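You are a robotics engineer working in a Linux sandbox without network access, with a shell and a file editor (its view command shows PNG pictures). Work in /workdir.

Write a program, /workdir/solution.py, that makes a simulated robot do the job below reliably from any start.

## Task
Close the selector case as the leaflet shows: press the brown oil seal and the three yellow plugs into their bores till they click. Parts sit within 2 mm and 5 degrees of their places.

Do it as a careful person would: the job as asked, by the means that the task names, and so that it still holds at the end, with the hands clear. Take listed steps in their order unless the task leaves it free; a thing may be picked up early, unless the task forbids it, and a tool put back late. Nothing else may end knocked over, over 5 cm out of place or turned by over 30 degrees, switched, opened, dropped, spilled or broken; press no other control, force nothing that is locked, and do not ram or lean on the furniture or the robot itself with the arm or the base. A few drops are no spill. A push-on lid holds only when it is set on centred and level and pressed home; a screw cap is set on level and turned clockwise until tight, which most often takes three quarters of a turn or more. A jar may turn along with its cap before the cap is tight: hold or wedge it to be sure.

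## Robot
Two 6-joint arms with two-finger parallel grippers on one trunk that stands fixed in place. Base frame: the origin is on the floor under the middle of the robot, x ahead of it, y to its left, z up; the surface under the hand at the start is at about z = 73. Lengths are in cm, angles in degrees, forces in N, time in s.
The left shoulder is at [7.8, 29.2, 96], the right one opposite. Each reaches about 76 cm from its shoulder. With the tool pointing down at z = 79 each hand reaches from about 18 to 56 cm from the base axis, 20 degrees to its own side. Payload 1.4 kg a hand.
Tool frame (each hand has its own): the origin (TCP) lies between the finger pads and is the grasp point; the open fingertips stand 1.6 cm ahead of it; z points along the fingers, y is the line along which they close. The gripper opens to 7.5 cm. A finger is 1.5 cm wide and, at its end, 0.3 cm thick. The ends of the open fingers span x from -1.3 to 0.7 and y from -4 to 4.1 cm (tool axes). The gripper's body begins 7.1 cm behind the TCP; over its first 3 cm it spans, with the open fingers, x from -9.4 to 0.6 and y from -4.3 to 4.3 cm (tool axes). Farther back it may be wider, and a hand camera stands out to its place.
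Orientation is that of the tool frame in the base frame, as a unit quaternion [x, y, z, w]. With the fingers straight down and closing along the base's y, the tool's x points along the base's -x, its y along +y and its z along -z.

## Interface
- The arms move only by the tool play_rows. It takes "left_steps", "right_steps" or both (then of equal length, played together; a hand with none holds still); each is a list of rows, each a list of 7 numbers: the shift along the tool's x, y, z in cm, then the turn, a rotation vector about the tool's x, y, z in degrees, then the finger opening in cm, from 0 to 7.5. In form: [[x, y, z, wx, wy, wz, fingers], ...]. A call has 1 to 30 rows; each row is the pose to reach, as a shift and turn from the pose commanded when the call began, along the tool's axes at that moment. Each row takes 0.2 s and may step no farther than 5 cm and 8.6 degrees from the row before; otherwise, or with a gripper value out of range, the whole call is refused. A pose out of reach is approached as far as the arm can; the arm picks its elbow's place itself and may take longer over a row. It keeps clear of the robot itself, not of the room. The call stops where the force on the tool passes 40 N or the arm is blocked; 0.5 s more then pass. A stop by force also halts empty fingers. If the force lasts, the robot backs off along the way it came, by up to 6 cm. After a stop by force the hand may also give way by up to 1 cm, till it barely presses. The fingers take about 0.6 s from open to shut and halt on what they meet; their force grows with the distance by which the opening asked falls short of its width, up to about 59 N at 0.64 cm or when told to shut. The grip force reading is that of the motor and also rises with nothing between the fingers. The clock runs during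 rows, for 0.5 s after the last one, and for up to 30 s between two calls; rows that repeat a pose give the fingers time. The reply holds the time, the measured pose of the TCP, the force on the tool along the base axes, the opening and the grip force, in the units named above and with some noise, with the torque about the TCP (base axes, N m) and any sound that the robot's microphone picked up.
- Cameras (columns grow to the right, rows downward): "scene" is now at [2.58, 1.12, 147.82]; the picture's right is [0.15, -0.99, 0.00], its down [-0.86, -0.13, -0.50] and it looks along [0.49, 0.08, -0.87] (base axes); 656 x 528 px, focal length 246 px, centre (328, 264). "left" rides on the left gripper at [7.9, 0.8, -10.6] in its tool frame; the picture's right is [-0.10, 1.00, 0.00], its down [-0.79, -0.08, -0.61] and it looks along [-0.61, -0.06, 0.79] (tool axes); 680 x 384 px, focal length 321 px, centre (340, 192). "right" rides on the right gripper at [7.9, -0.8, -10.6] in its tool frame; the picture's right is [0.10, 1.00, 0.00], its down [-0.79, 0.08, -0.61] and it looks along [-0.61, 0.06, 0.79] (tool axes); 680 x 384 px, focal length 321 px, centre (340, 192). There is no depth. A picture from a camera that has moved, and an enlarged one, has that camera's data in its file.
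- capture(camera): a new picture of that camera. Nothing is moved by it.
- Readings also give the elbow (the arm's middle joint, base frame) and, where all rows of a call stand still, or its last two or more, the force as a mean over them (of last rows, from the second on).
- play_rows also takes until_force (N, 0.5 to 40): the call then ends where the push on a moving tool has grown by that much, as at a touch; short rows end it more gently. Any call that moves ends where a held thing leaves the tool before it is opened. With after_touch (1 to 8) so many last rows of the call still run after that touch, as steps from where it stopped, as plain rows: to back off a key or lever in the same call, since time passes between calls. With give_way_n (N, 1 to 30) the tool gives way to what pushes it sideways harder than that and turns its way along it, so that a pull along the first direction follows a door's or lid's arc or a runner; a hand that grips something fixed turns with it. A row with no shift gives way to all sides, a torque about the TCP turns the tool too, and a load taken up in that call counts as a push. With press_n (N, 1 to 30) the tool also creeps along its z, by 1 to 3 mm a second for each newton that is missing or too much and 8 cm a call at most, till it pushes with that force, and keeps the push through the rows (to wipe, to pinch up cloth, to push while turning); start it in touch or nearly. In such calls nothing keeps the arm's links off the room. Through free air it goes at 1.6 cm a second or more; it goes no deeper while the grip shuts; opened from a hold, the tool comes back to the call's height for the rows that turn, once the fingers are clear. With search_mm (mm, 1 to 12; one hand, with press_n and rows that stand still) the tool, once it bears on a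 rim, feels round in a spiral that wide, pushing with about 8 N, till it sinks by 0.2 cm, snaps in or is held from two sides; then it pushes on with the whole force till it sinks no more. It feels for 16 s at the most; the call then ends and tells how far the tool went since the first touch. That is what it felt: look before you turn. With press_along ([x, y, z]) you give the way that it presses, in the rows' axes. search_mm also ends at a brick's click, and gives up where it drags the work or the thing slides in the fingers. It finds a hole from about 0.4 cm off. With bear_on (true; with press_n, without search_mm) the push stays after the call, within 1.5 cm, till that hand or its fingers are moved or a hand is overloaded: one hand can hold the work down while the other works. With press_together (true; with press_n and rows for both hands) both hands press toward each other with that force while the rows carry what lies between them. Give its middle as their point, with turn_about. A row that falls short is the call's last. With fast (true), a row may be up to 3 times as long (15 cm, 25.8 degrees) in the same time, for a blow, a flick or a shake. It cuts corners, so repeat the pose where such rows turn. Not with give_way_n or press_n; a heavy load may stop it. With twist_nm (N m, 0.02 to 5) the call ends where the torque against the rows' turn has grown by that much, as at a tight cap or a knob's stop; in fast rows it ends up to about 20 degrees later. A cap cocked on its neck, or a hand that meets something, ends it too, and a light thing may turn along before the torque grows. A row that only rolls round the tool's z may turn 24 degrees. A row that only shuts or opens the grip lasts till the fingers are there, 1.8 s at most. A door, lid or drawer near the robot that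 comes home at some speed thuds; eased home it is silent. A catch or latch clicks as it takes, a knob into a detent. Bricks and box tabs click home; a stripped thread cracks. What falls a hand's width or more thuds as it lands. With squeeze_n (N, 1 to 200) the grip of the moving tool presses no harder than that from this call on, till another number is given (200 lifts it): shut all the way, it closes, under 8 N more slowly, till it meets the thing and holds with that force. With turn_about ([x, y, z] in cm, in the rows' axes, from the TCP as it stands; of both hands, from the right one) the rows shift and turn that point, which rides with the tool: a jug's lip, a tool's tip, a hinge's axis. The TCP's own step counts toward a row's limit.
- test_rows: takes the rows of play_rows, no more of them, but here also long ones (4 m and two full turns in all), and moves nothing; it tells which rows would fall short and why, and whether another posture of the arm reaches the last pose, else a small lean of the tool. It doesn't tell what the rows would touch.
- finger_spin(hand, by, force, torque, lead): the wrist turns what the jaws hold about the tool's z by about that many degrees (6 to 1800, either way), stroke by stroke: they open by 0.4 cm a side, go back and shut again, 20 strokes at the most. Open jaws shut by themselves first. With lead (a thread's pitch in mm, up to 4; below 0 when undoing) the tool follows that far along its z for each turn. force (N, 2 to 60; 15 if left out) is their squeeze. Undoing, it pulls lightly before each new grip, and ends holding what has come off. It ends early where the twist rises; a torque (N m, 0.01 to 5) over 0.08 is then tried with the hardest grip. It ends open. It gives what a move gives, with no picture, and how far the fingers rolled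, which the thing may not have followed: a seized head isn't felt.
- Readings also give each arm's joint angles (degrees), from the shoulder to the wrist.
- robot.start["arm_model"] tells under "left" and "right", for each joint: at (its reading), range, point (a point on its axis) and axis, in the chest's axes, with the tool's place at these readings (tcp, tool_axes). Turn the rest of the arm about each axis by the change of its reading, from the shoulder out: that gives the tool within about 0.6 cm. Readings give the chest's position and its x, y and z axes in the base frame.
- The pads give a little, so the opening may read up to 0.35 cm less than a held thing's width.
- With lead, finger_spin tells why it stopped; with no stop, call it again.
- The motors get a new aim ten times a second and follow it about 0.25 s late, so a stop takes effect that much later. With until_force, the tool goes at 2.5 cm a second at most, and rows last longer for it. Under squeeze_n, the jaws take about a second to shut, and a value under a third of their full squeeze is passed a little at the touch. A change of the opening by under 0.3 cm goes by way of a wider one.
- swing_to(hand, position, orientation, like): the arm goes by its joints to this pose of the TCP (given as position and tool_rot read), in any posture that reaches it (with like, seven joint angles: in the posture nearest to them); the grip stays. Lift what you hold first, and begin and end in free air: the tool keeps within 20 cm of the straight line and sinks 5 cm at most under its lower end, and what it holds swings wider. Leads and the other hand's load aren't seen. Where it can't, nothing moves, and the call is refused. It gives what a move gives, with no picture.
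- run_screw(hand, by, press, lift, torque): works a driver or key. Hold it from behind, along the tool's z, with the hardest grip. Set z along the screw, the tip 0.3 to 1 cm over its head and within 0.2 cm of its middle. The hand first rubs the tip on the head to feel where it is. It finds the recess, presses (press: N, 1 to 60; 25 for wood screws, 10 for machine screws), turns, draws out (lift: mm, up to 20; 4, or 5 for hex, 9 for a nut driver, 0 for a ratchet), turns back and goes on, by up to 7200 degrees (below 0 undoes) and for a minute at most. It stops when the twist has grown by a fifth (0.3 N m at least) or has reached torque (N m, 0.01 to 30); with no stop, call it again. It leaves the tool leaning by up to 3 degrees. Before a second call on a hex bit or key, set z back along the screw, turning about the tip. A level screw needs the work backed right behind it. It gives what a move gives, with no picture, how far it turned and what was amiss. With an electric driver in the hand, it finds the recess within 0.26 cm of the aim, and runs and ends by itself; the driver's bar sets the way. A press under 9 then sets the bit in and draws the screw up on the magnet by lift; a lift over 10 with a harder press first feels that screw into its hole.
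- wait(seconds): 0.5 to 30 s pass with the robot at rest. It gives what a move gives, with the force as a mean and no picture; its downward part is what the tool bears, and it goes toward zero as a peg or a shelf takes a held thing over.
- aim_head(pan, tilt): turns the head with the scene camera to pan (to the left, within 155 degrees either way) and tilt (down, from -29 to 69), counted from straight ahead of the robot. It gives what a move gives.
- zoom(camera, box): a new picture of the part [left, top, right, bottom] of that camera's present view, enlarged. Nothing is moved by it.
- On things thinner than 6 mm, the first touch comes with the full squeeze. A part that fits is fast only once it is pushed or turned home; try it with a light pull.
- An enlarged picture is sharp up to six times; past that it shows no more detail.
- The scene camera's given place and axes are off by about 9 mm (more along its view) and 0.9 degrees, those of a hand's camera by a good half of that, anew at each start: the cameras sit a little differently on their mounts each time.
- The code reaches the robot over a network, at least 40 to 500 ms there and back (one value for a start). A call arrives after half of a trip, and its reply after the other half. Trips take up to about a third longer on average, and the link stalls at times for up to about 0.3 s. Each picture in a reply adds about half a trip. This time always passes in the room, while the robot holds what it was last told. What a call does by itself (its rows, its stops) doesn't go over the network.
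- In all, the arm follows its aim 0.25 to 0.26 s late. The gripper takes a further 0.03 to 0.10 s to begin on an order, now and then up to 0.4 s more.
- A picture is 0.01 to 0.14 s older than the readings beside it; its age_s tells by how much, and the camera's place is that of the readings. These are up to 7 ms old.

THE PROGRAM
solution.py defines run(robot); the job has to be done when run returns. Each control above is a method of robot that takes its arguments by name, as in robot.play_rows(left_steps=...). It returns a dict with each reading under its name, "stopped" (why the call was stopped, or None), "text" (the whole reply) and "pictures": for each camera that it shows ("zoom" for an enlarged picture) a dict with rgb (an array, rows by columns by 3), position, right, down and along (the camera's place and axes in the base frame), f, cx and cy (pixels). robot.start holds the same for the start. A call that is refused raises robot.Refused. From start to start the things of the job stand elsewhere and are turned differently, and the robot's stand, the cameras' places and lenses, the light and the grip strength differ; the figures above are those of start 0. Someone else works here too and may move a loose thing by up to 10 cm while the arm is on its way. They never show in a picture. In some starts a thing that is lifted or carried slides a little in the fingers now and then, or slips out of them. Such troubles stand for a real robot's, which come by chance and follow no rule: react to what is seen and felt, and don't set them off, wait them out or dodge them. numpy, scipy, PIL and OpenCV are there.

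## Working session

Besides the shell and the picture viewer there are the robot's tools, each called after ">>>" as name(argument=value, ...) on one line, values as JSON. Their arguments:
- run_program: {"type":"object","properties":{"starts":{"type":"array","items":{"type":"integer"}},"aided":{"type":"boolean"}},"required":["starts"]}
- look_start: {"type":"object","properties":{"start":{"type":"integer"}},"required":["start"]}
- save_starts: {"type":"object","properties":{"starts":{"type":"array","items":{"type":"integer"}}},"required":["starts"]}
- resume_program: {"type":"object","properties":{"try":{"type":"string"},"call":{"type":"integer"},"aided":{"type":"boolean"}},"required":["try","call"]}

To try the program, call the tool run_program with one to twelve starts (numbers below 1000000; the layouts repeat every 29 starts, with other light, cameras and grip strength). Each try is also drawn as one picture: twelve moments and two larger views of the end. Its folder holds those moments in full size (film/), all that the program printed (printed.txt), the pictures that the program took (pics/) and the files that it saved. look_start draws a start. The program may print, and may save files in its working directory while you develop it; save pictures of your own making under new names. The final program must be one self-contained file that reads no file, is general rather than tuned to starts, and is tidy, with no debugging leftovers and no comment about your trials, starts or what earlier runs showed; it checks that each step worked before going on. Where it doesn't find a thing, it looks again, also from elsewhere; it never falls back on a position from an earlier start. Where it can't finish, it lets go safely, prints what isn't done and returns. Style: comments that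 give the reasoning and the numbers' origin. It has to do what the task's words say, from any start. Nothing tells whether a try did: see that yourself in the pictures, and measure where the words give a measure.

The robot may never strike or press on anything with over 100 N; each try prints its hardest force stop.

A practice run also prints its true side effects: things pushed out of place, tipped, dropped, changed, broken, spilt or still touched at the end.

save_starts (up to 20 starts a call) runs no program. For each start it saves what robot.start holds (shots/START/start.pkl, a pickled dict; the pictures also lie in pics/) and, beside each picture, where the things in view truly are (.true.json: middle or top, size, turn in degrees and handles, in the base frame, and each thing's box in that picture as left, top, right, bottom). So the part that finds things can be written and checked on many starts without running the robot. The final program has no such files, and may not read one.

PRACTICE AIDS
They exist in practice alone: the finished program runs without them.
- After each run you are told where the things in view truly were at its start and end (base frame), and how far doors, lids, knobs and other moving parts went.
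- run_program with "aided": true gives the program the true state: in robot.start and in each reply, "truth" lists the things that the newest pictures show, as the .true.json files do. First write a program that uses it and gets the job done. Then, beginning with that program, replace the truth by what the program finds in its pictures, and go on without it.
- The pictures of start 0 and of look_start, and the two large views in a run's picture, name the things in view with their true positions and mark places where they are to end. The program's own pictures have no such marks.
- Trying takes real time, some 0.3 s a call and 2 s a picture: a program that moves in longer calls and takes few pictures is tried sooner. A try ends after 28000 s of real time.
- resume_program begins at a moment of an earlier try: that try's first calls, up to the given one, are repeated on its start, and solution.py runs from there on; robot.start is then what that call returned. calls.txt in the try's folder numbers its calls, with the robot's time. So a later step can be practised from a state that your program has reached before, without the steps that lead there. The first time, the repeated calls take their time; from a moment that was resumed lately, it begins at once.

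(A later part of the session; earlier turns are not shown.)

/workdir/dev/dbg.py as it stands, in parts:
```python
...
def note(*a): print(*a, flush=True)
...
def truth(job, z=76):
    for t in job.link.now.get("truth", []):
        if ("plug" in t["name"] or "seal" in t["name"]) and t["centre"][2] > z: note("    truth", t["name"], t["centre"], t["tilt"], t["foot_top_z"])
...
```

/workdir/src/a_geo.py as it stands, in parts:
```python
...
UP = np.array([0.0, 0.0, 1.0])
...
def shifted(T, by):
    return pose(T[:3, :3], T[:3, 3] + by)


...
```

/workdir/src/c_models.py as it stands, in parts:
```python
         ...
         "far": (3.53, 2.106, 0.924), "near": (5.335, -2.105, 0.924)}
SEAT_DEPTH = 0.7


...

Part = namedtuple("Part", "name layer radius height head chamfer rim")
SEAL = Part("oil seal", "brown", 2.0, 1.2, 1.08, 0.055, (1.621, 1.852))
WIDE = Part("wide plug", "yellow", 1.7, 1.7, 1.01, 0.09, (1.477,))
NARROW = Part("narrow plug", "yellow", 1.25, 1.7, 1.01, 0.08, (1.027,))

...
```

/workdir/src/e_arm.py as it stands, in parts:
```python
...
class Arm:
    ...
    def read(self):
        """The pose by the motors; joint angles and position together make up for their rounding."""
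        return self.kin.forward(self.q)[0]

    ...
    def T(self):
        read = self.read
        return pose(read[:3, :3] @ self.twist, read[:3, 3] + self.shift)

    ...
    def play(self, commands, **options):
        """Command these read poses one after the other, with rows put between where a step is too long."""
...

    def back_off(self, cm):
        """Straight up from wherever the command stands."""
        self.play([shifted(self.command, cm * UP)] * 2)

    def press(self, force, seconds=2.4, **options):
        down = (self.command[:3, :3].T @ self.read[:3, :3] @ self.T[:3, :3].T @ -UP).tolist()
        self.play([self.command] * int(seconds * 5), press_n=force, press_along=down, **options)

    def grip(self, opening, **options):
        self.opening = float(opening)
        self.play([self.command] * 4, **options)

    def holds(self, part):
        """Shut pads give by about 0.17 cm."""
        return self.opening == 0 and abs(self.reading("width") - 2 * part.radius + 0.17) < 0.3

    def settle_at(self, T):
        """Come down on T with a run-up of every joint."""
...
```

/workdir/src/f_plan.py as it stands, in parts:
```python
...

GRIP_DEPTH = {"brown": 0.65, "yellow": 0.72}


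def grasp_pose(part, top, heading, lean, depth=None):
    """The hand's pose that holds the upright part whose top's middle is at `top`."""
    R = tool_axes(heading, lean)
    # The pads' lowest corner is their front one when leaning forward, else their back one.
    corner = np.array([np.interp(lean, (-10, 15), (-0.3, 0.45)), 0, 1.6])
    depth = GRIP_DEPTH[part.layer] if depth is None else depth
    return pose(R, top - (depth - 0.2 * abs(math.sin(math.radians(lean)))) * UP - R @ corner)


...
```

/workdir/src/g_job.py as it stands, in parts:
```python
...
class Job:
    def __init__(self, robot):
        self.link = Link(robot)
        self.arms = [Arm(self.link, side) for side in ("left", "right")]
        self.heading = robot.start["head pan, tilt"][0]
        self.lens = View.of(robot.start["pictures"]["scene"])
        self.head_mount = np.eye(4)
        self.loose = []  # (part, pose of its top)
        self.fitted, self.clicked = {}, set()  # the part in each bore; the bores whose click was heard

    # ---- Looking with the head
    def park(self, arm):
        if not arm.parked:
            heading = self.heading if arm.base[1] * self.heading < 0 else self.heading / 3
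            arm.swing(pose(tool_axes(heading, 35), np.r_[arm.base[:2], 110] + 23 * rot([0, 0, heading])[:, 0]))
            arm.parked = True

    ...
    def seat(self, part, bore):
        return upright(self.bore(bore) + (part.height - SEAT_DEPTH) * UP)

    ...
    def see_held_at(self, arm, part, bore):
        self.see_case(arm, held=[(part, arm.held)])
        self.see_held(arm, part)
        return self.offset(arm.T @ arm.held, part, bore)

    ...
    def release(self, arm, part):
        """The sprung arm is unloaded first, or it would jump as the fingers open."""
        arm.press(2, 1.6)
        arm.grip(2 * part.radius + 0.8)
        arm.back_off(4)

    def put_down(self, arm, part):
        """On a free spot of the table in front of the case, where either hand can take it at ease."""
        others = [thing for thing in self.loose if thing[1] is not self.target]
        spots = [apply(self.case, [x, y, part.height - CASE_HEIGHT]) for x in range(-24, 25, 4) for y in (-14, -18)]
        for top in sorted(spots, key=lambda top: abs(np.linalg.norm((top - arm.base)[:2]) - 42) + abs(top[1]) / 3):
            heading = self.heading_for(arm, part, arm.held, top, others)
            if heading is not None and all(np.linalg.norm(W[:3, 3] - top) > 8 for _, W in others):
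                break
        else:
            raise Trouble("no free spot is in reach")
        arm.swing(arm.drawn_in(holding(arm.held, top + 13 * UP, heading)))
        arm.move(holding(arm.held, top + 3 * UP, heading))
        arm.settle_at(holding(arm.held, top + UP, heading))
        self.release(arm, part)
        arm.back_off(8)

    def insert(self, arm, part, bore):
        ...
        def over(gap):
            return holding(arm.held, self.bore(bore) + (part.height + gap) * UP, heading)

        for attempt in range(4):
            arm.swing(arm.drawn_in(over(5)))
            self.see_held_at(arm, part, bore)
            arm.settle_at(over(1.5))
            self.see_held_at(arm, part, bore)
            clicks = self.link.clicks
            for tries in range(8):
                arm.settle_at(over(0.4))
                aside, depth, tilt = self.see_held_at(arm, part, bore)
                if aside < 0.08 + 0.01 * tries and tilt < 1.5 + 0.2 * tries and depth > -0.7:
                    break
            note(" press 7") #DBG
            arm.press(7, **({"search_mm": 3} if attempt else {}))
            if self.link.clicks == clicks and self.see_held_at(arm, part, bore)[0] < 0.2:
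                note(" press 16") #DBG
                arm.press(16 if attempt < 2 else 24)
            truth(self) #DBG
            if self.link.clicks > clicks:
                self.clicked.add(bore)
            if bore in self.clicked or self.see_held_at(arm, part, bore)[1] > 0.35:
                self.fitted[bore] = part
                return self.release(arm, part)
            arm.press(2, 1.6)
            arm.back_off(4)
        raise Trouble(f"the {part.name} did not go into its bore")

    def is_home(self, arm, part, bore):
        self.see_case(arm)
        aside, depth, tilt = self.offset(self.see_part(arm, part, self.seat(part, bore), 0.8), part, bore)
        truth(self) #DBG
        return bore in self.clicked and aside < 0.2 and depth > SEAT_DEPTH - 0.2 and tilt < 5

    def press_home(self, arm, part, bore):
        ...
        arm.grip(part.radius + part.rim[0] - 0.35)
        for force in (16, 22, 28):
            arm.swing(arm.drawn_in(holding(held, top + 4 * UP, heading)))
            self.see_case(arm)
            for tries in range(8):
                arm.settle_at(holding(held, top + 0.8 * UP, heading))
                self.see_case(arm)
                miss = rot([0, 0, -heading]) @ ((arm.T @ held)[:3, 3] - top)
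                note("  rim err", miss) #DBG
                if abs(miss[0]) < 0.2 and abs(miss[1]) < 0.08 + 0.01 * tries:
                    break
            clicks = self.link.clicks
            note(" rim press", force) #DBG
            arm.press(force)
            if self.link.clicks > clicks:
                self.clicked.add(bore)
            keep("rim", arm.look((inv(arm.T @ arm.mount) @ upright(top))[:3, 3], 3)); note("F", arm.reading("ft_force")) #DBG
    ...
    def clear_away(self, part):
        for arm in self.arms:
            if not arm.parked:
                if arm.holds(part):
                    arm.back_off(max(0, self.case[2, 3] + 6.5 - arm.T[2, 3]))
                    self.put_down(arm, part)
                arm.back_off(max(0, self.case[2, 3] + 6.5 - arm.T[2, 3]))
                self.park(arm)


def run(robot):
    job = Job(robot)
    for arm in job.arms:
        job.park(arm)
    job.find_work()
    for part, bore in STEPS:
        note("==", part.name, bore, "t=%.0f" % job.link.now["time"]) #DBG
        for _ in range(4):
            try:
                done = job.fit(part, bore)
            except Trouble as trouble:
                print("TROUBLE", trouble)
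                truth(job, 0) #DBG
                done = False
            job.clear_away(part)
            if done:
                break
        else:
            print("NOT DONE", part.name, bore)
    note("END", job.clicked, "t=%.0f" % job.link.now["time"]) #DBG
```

```bash
cd /workdir; grep -v "^  case\|^  part\|^scene" runs/014_start8/printed.txt | head -70 | cut -c1-200; grep -n "TROUBLE\|!!\|==\|NOT DONE" runs/014_start8/printed.txt runs/014_start9/printed.txt | cut -c1-220
```

```text
leaflet 1.00 [ 6.74 15.02 -6.61] case [53.3   0.74 80.5 ] [  0.    -0.   -89.89]
== oil seal seal t=6
plan left (-48.28207947752917, 25, True) cost 0.5 gap 2.6
  grasp err [0.28 0.11 1.49]
  grasp err [ 0.09 -0.   -0.04]
  width 3.85 51.5
  offset [0.24 0.19 5.54] tilt 1.3 clicks 0 F [-11.4, 5.8, -2.0] [-1.3, 0.5, 0.5]
  offset [0.1  0.02 1.8 ] tilt 0.7 clicks 0 F [1.2, -0.1, 3.9] [0.0, -0.3, 0.4]
  offset [ 0.1  -0.04  0.4 ] tilt 0.4 clicks 0 F [0.9, -0.1, 3.7] [-1.4, 0.8, 1.3]
  offset [0.04 0.04 0.43] tilt 0.1 clicks 0 F [1.3, 0.0, 3.9] [-1.1, 1.3, -0.1]
 press 7
  offset [ 0.05  0.   -0.35] tilt 0.2 clicks 0 F [-0.6, 1.7, 11.7] [-0.1, 0.0, 1.1]
 press 16
    truth oil seal [53.7, 6.2, 80.8] 0 [80.1, 81.4]
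  offset [ 0.07 -0.01 -0.37] tilt 0.0 clicks 0 F [-4.5, 4.0, 19.0] [-1.1, 0.4, 0.9]
  offset [ 0.01  0.02 -0.71] tilt 0.2 clicks 0 F [-5.0, 3.0, -3.0] [-0.5, 1.4, 0.5]
    truth oil seal [53.7, 6.2, 80.6] 0 [80.0, 81.2]
  !! 53 play_rows None ['heard: snap']
  rim err [0.01 0.15 0.99]
  rim err [ 0.03 -0.    0.85]
 rim press 16
F [-1.   2.5 15.7]
  offset [ 0.11 -0.04 -0.6 ] tilt 0.2 clicks 1 F [-6.7, 4.8, -1.0] [-0.3, 0.0, 1.0]
    truth oil seal [53.7, 6.2, 80.5] 0 [79.9, 81.1]
  rim err [0.01 0.1  1.  ]
  rim err [ 0.06 -0.01  0.84]
 rim press 22
F [-6.9  4.7 20.4]
  offset [ 0.04 -0.   -0.74] tilt 0.2 clicks 1 F [-9.1, 6.3, -2.0] [-1.5, 0.1, -0.1]
    truth oil seal [53.7, 6.2, 80.5] 0 [79.9, 81.1]
  rim err [0.02 0.1  1.  ]
  rim err [ 0.03 -0.01  0.83]
 rim press 28
F [-7.2  4.8 23.4]
  offset [ 0.1  -0.04 -0.6 ] tilt 0.3 clicks 1 F [-8.4, 5.7, -2.1] [-0.4, -0.6, 0.7]
    truth oil seal [53.7, 6.2, 80.5] 0 [79.9, 81.1]
TROUBLE the oil seal did not click
    truth oil seal [53.7, 6.2, 80.5] 0 [79.9, 81.1]
    truth wide bore plug [38.2, 17.8, 73.8] 0 [73.0, 74.7]
    truth narrow bore plug [54.9, -14.7, 73.8] 0 [73.0, 74.7]
    truth narrow bore plug [35.8, -12.9, 73.8] 0 [73.0, 74.7]
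  rim err [0.01 0.32 0.82]
  rim err [-0.05  0.04  0.71]
 rim press 16
F [-2.   2.3 16.8]
  offset [ 0.08 -0.03 -0.6 ] tilt 0.2 clicks 1 F [-8.7, 4.4, -1.4] [-0.8, 0.1, 0.1]
    truth oil seal [53.7, 6.2, 80.5] 0 [79.9, 81.1]
  rim err [-0.14  0.1   0.88]
  rim err [0.07 0.05 0.87]
 rim press 22
F [-3.4  3.  20.2]
  offset [ 0.1  -0.03 -0.59] tilt 0.3 clicks 1 F [-9.3, 6.8, -2.5] [-0.3, 0.8, -0.7]
    truth oil seal [53.7, 6.2, 80.5] 0 [79.9, 81.1]
  rim err [-0.2   0.07  0.65]
 rim press 28
F [-6.5  4.2 23.1]
  offset [ 0.1  -0.04 -0.61] tilt 0.2 clicks 1 F [-9.2, 5.7, -1.5] [-1.1, 0.8, 0.8]
    truth oil seal [53.7, 6.2, 80.5] 0 [79.9, 81.1]
TROUBLE the oil seal did not click
    truth oil seal [53.7, 6.2, 80.5] 0 [79.9, 81.1]
    truth wide bore plug [38.2, 17.8, 73.8] 0 [73.0, 74.7]
    truth narrow bore plug [54.9, -14.7, 73.8] 0 [73.0, 74.7]
    truth narrow bore plug [35.8, -12.9, 73.8] 0 [73.0, 74.7]
  rim err [0.11 0.32 1.02]
  rim err [0.12 0.   0.88]
 rim press 16
F [ 2.9  0.1 16.5]
  offset [ 0.04 -0.   -0.7 ] tilt 0.1 clicks 1 F [-8.8, 4.5, -2.8] [-1.1, -0.1, -0.3]
    truth oil seal [53.7, 6.2, 80.5] 0 [79.9, 81.1]
  rim err [0.06 0.08 0.99]
runs/014_start8/printed.txt:2:== oil seal seal t=6
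runs/014_start8/printed.txt:42:  !! 53 play_rows None ['heard: snap']
runs/014_start8/printed.txt:76:TROUBLE the oil seal did not click
runs/014_start8/printed.txt:112:TROUBLE the oil seal did not click
runs/014_start8/printed.txt:150:TROUBLE the oil seal did not click
runs/014_start8/printed.txt:190:TROUBLE the oil seal did not click
runs/014_start8/printed.txt:195:NOT DONE oil seal seal
runs/014_start8/printed.txt:196:== wide plug wide t=304
runs/014_start8/printed.txt:229:  !! 262 play_rows None ['heard: snap']
runs/014_start8/printed.txt:237:== narrow plug far t=371
runs/014_start8/printed.txt:267:  !! 306 play_rows None ['heard: snap']
runs/014_start8/printed.txt:277:== narrow plug near t=435
runs/014_start8/printed.txt:305:  !! 346 play_rows None ['heard: snap']
runs/014_start9/printed.txt:2:== oil seal seal t=7
runs/014_start9/printed.txt:51:  !! 63 play_rows None ['the left tool went since the first touch: [0.01, 0.0, -0.13]']
runs/014_start9/printed.txt:73:  !! 84 play_rows None ['the left tool went since the first touch: [0.0, -0.01, 0.0]']
runs/014_start9/printed.txt:95:  !! 105 play_rows None ['the left tool went since the first touch: [0.01, 0.01, -0.12]']
runs/014_start9/printed.txt:104:TROUBLE the oil seal did not go into its bore
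runs/014_start9/printed.txt:144:  !! 164 play_rows None ['heard: snap']
runs/014_start9/printed.txt:176:TROUBLE the oil seal did not click
runs/014_start9/printed.txt:212:TROUBLE the oil seal did not click
runs/014_start9/printed.txt:246:TROUBLE the oil seal did not click
runs/014_start9/printed.txt:251:NOT DONE oil seal seal
runs/014_start9/printed.txt:252:== wide plug wide t=516
runs/014_start9/printed.txt:259:TROUBLE the left camera does not show the wide plug where it should be
runs/014_start9/printed.txt:289:  !! 329 play_rows None ['heard: snap']
runs/014_start9/printed.txt:297:== narrow plug far t=606
runs/014_start9/printed.txt:334:  !! 380 play_rows None ['heard: snap']
runs/014_start9/printed.txt:344:== narrow plug near t=698
runs/014_start9/printed.txt:369:  !! 417 play_rows None ['heard: snap']
```

```bash
cd /workdir; sed -n 38,62p runs/014_start8/calls.txt | tr '\n' ';'; echo; sed -n 26,50p runs/014_start8/printed.txt | cut -c1-200; echo; sed -n 22,60p runs/014_start9/printed.txt | grep -v "^  case" | cut -c1-200;  sed -n 125,150p runs/014_start9/printed.txt | grep -v "^  case" | cut -c1-200; sed -n 252,268p runs/014_start9/printed.txt | cut -c1-200
```

```text
38 53.3 s zoom;39 57.1 s play_rows;40 57.2 s capture;41 57.6 s zoom;42 61.0 s play_rows;43 61.0 s capture;44 61.4 s zoom;45 64.8 s play_rows;46 64.8 s capture;47 65.3 s zoom;48 67.9 s play_rows;49 70.2 s play_rows;50 71.5 s play_rows;51 71.6 s capture;52 72.0 s zoom;53 74.0 s play_rows;54 75.0 s swing_to;55 76.2 s wait;56 76.3 s capture;57 79.7 s play_rows;58 79.8 s capture;59 83.5 s play_rows;60 83.7 s capture;61 87.0 s play_rows;62 87.1 s zoom;
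  case 20 0.90 0.19 shift [-0.17  0.53 -0.45] twist [-0.88  3.72  0.87]
  part 21 0.70 0.34 [53.44  5.88 82.13] [-0.02  0.13] in tool [ 0.25 -0.01  1.02] [-24.23  -0.23 -51.92]
  offset [0.04 0.04 0.43] tilt 0.1 clicks 0 F [1.3, 0.0, 3.9] [-1.1, 1.3, -0.1]
 press 7
  case 22 0.90 0.19 shift [-0.19  0.55 -0.33] twist [-0.94  3.67  0.87]
  part 23 0.56 0.38 [53.45  5.83 81.35] [ 0.13 -0.08] in tool [ 0.27 -0.01  1.  ] [-24.51  -0.05 -51.79]
  offset [ 0.05  0.   -0.35] tilt 0.2 clicks 0 F [-0.6, 1.7, 11.7] [-0.1, 0.0, 1.1]
 press 16
    truth oil seal [53.7, 6.2, 80.8] 0 [80.1, 81.4]
  case 24 0.90 0.19 shift [-0.21  0.56 -0.15] twist [-0.87  3.62  0.83]
  part 25 0.60 0.35 [53.47  5.82 81.33] [ 0.01 -0.04] in tool [ 0.26 -0.01  1.02] [-24.44  -0.04 -51.82]
  offset [ 0.07 -0.01 -0.37] tilt 0.0 clicks 0 F [-4.5, 4.0, 19.0] [-1.1, 0.4, 0.9]
  case 26 0.92 0.16 shift [-0.18  0.5  -0.56] twist [-0.9  3.8  0.8]
  part 27 0.58 0.38 [53.41  5.85 80.99] [0.15 0.04] in tool [-0.4   0.02  1.82] [-22.11  -0.09 -52.86]
  offset [ 0.01  0.02 -0.71] tilt 0.2 clicks 0 F [-5.0, 3.0, -3.0] [-0.5, 1.4, 0.5]
    truth oil seal [53.7, 6.2, 80.6] 0 [80.0, 81.2]
  !! 53 play_rows None ['heard: snap']
  case 28 0.98 0.20 shift [-0.24  0.4  -0.39] twist [-1.16  3.7   0.83]
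  case 29 0.95 0.21 shift [-0.2   0.52 -0.33] twist [-0.84  3.66  0.85]
  rim err [0.01 0.15 0.99]
  case 30 0.94 0.20 shift [-0.19  0.51 -0.36] twist [-0.9   3.68  0.85]
  rim err [ 0.03 -0.    0.85]
 rim press 16
F [-1.   2.5 15.7]
  case 32 0.96 0.20 shift [-0.2   0.5  -0.44] twist [-0.89  3.75  0.84]

  offset [0.3  0.28 1.8 ] tilt 0.6 clicks 0 F [0.5, 1.3, 2.6] [-1.4, 0.9, 0.8]
  part 19 0.82 0.25 [55.28  4.41 82.19] [ 0.05 -0.1 ] in tool [ 0.14 -0.    0.99] [-24.37  -0.16 -51.85]
  offset [ 0.05 -0.01  0.49] tilt 0.1 clicks 0 F [-0.3, 2.0, 2.7] [-0.3, 1.0, 1.1]
 press 7
  part 21 0.78 0.22 [55.29  4.39 81.49] [ 0.07 -0.16] in tool [ 0.14 -0.    0.98] [-24.33  -0.1  -51.87]
  offset [ 0.06 -0.03 -0.21] tilt 0.2 clicks 0 F [0.8, 0.4, 9.8] [-1.0, 0.7, 0.6]
 press 16
    truth oil seal [53.7, 6.2, 80.8] 0 [80.2, 81.4]
  part 23 0.80 0.23 [55.28  4.4  81.39] [-0.01 -0.19] in tool [ 0.14 -0.    0.98] [-24.33  -0.11 -51.87]
  offset [ 0.05 -0.02 -0.31] tilt 0.2 clicks 0 F [-2.8, 2.8, 17.4] [-1.0, 0.6, 1.2]
  part 25 0.84 0.24 [54.61  4.72 83.76] [ 2.57 -1.51] in tool [ 0.14 -0.    0.98] [-24.25  -0.09 -51.91]
  offset [-0.68  0.33  2.06] tilt 3.0 clicks 0 F [-0.9, 1.8, -4.8] [-0.3, 0.2, -0.1]
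  part 27 0.79 0.26 [55.35  4.46 83.51] [-0.05  0.19] in tool [ 0.14 -0.    0.99] [-24.22  -0.12 -51.93]
  offset [0.12 0.03 1.81] tilt 0.2 clicks 0 F [0.5, 1.3, 2.0] [-0.6, 0.0, -0.3]
  part 29 0.82 0.25 [55.1   4.51 81.86] [ 0.59 -0.24] in tool [ 0.14 -0.    0.99] [-24.26  -0.11 -51.91]
  offset [-0.14  0.1   0.16] tilt 0.6 clicks 0 F [0.2, 2.0, 2.4] [0.4, 0.7, 1.2]
  part 31 0.83 0.27 [55.34  4.37 82.39] [-0.32  0.18] in tool [ 0.14 -0.    0.99] [-24.25  -0.12 -51.91]
  offset [ 0.12 -0.05  0.69] tilt 0.4 clicks 0 F [1.0, 0.0, 2.8] [-0.5, 1.2, 0.7]
  part 33 0.85 0.26 [55.18  4.43 81.97] [0.21 0.06] in tool [ 0.14 -0.    0.99] [-24.26  -0.1  -51.9 ]
  offset [-0.05  0.01  0.27] tilt 0.2 clicks 0 F [1.7, 1.6, 2.4] [-0.3, 0.4, 0.7]
 press 7
  !! 63 play_rows None ['the left tool went since the first touch: [0.01, 0.0, -0.13]']
  part 35 0.74 0.26 [55.29  4.37 81.42] [ 1.91 -1.75] in tool [ 0.16 -0.    0.96] [-24.1   -0.13 -51.98]
  offset [ 0.02 -0.01 -0.28] tilt 2.6 clicks 0 F [-13.0, 8.6, 9.5] [-0.7, 0.7, 0.7]
 press 16
    truth oil seal [53.7, 6.1, 80.8] 2 [80.1, 81.5]
  part 37 0.77 0.25 [55.29  4.37 81.42] [ 1.87 -1.72] in tool [ 0.16 -0.    0.96] [-24.06  -0.1  -52.  ]
  offset [ 0.02 -0.01 -0.28] tilt 2.5 clicks 0 F [-10.9, 6.9, 17.7] [0.0, -0.5, 0.1]
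  part 77 0.82 0.26 [55.35  4.41 83.33] [0.05 0.19] in tool [ 0.14 -0.    1.06] [-24.17  -0.12 -51.95]
  offset [ 0.12 -0.02  1.63] tilt 0.2 clicks 0 F [2.7, -0.2, 2.4] [-0.2, 0.7, 0.0]
  part 79 0.83 0.25 [55.25  4.45 82.32] [0.21 0.14] in tool [ 0.13 -0.    1.06] [-24.26  -0.04 -51.9 ]
  offset [0.01 0.02 0.62] tilt 0.2 clicks 0 F [1.2, -0.1, 3.4] [0.1, 0.4, 0.4]
 press 7
  part 81 0.76 0.24 [55.28  4.39 81.33] [ 0.08 -0.06] in tool [ 0.13 -0.    1.06] [-24.31  -0.   -51.89]
  offset [ 0.05 -0.03 -0.37] tilt 0.1 clicks 0 F [0.1, 0.4, 10.7] [0.1, 0.3, 0.4]
 press 16
    truth oil seal [53.7, 6.2, 80.7] 0 [80.1, 81.3]
  part 83 0.78 0.24 [55.28  4.39 81.32] [ 0.   -0.08] in tool [ 0.13 -0.    1.06] [-24.31  -0.02 -51.88]
  offset [ 0.05 -0.03 -0.38] tilt 0.1 clicks 0 F [-1.1, 2.4, 18.5] [0.4, 0.0, -0.2]
  part 85 0.79 0.22 [55.26  4.42 81.2 ] [ 0.11 -0.02] in tool [-0.6  -0.18  1.77] [-21.94   0.45 -52.93]
  offset [ 0.03  0.   -0.5 ] tilt 0.1 clicks 0 F [-4.5, 4.7, -3.0] [-0.5, 0.0, 0.3]
    truth oil seal [53.7, 6.2, 80.6] 0 [80.0, 81.2]
  !! 164 play_rows None ['heard: snap']
  rim err [0.16 0.12 1.14]
  rim err [ 0.08 -0.03  0.95]
 rim press 16
== wide plug wide t=516
scene 137 narrow plug 0.92 0.19 [59.74 18.24 74.14] in case [-18.8    4.15  -5.8 ]
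scene 138 wide plug 0.94 0.16 [52.43 19.78 74.47] in case [-20.38  -2.91  -5.8 ]
scene 141 narrow plug 0.96 0.12 [42.1  -7.34 74.45] in case [  6.69 -13.11  -5.8 ]
plan left (-12.52426933358198, 25, True) cost 0.5 gap 4.2
  part 142 0.96 0.11 [52.21 19.9  74.41] [-0.06 -0.18] in tool [ 0.99  0.21 14.86] [-24.12  -0.65 -51.97]
  part 143 0.00 9.00 [52.21 19.9  74.41] [-0.06 -0.18] in tool [ 0.55 -0.04  2.27] [-23.77  -0.21 -52.13]
TROUBLE the left camera does not show the wide plug where it should be
    truth oil seal [53.7, 6.2, 80.5] 0 [79.9, 81.1]
    truth wide bore plug [58.1, 24.5, 73.8] 0 [73.0, 74.7]
    truth narrow bore plug [40.6, -5.6, 73.8] 0 [73.0, 74.7]
    truth narrow bore plug [57.7, 19.8, 73.8] 0 [73.0, 74.7]
scene 144 wide plug 0.95 0.19 [59.9  22.92 74.42] in case [-23.53   4.49  -5.8 ]
scene 147 narrow plug 0.92 0.20 [59.72 18.24 74.17] in case [-18.8    4.15  -5.8 ]
scene 149 narrow plug 0.96 0.12 [42.1  -7.34 74.46] in case [  6.69 -13.11  -5.8 ]
plan left (-77.60028965585487, 25, True) cost 2.9 gap 2.5
  part 150 0.96 0.12 [59.02 23.22 74.31] [ 1.37 -0.88] in tool [ 0.56 -1.14 14.79] [-24.48   1.51 -51.78]
```

```bash
cd /workdir; cat > dev/ed.py <<'E'
def sub(f,a,b):
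    f='/workdir/src/'+f if not f.startswith('/') else f
    s=open(f).read(); assert s.count(a)==1,(f,a,s.count(a)); open(f,'w').write(s.replace(a,b))
def between(f,a,b,new):
    f='/workdir/src/'+f if not f.startswith('/') else f
    s=open(f).read(); assert s.count(a)==1,(f,a,s.count(a)); i=s.index(a); j=s.index(b,i) if b else len(s); open(f,'w').write(s[:i]+new+s[j:])
E
cd dev; python - <<'E'
from ed import *
sub('c_models.py','SEAT_DEPTH = 0.7\n','')
sub('c_models.py','"name layer radius height head chamfer rim"','"name layer radius height head chamfer rim depth grip"')
sub('c_models.py','(1.621, 1.852))','(1.621, 1.852), 0.6, 0.55)')
sub('c_models.py','(1.477,))','(1.477,), 0.7, 0.68)')
sub('c_models.py','(1.027,))','(1.027,), 0.7, 0.68)')
between('f_plan.py','GRIP_DEPTH = {','def grasp_pose','')
sub('f_plan.py','GRIP_DEPTH[part.layer]','part.grip')
s=open('/workdir/src/g_job.py').read().replace('SEAT_DEPTH','part.depth'); open('/workdir/src/g_job.py','w').write(s)
between('e_arm.py','    def back_off','    def press','''    def rise_to(self, z):
        """Straight up. After a push the command lies below the tool, and friction takes up 2 cm more."""
        for _ in range(3):
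            if self.T[2, 3] < z - 0.5:
                self.play([shifted(self.command, (z + 1.5 - self.T[2, 3]) * UP)] * 2)

''')
sub('g_job.py','''        arm.grip(2 * part.radius + 0.8)
        arm.back_off(4)
''','''        arm.grip(2 * part.radius + 0.8)
        arm.rise_to(arm.T[2, 3] + 3)
''')
sub('g_job.py','''        self.release(arm, part)
        arm.back_off(8)
''','''        self.release(arm, part)
''')
sub('g_job.py','''            arm.press(2, 1.6)
            arm.back_off(4)
        raise''','''            arm.press(2, 1.6)
            arm.rise_to(arm.T[2, 3] + 3)
        raise''')
sub('g_job.py','''            arm.back_off(4)
            if self.is_home''','''            arm.rise_to(arm.T[2, 3] + 3)
            if self.is_home''')
between('g_job.py','                if arm.holds(part):\n                    arm.back_off','                self.park(arm)','''                if arm.holds(part):
                    arm.rise_to(self.case[2, 3] + 6.5)
                    self.put_down(arm, part)
                arm.rise_to(self.case[2, 3] + 6.5)
''')
# clicks counted over the whole step
sub('g_job.py','''        self.fitted, self.clicked = {}, set()  # the part in each bore; the bores whose click was heard
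''','''        self.fitted = {}  # the part in each bore
''')
sub('g_job.py','''            clicks = self.link.clicks
            for tries in range(8):
                arm.settle_at(over(0.4))''','''            self.link.clicks = 0
            for tries in range(8):
                arm.settle_at(over(0.4))''')
between('g_job.py','            if self.link.clicks == clicks and','                self.fitted[bore] = part','''            if not self.link.clicks and self.see_held_at(arm, part, bore)[0] < 0.2:
                note(" press 16") #DBG
                arm.press(16 if attempt < 2 else 24)
            truth(self) #DBG
            if self.link.clicks or self.see_held_at(arm, part, bore)[1] > 0.17:
''')
sub('g_job.py','return bore in self.clicked and aside','return self.link.clicks > 0 and aside')
sub('g_job.py','''            clicks = self.link.clicks
            note(" rim''','''            note(" rim''')
sub('g_job.py','''            if self.link.clicks > clicks:
                self.clicked.add(bore)
''','')
sub('g_job.py','job.clicked,','list(job.fitted),')
E
cat > /workdir/dev/sum.sh <<'E'
#!/bin/bash
for d in /workdir/runs/$1_start*; do echo "#### $d"; grep "TROUBLE\|!!\|^==\|NOT DONE\|^plan\|END\|rim press\|Error\|Traceback\|^leaflet\|WARN" $d/printed.txt | sed "s/play_rows None \['heard: snap'\]/SNAP/; s/^  !! [0-9]* SNAP/SNAP/" | sed -E 's/([0-9]\.[0-9])[0-9]{3,}/\1/' | cut -c1-260 | tr '\n' '|' | sed 's/|==/\n==/g'; echo; done
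E
chmod +x sum.sh; ./mk.sh
```

```text
(no output)
```

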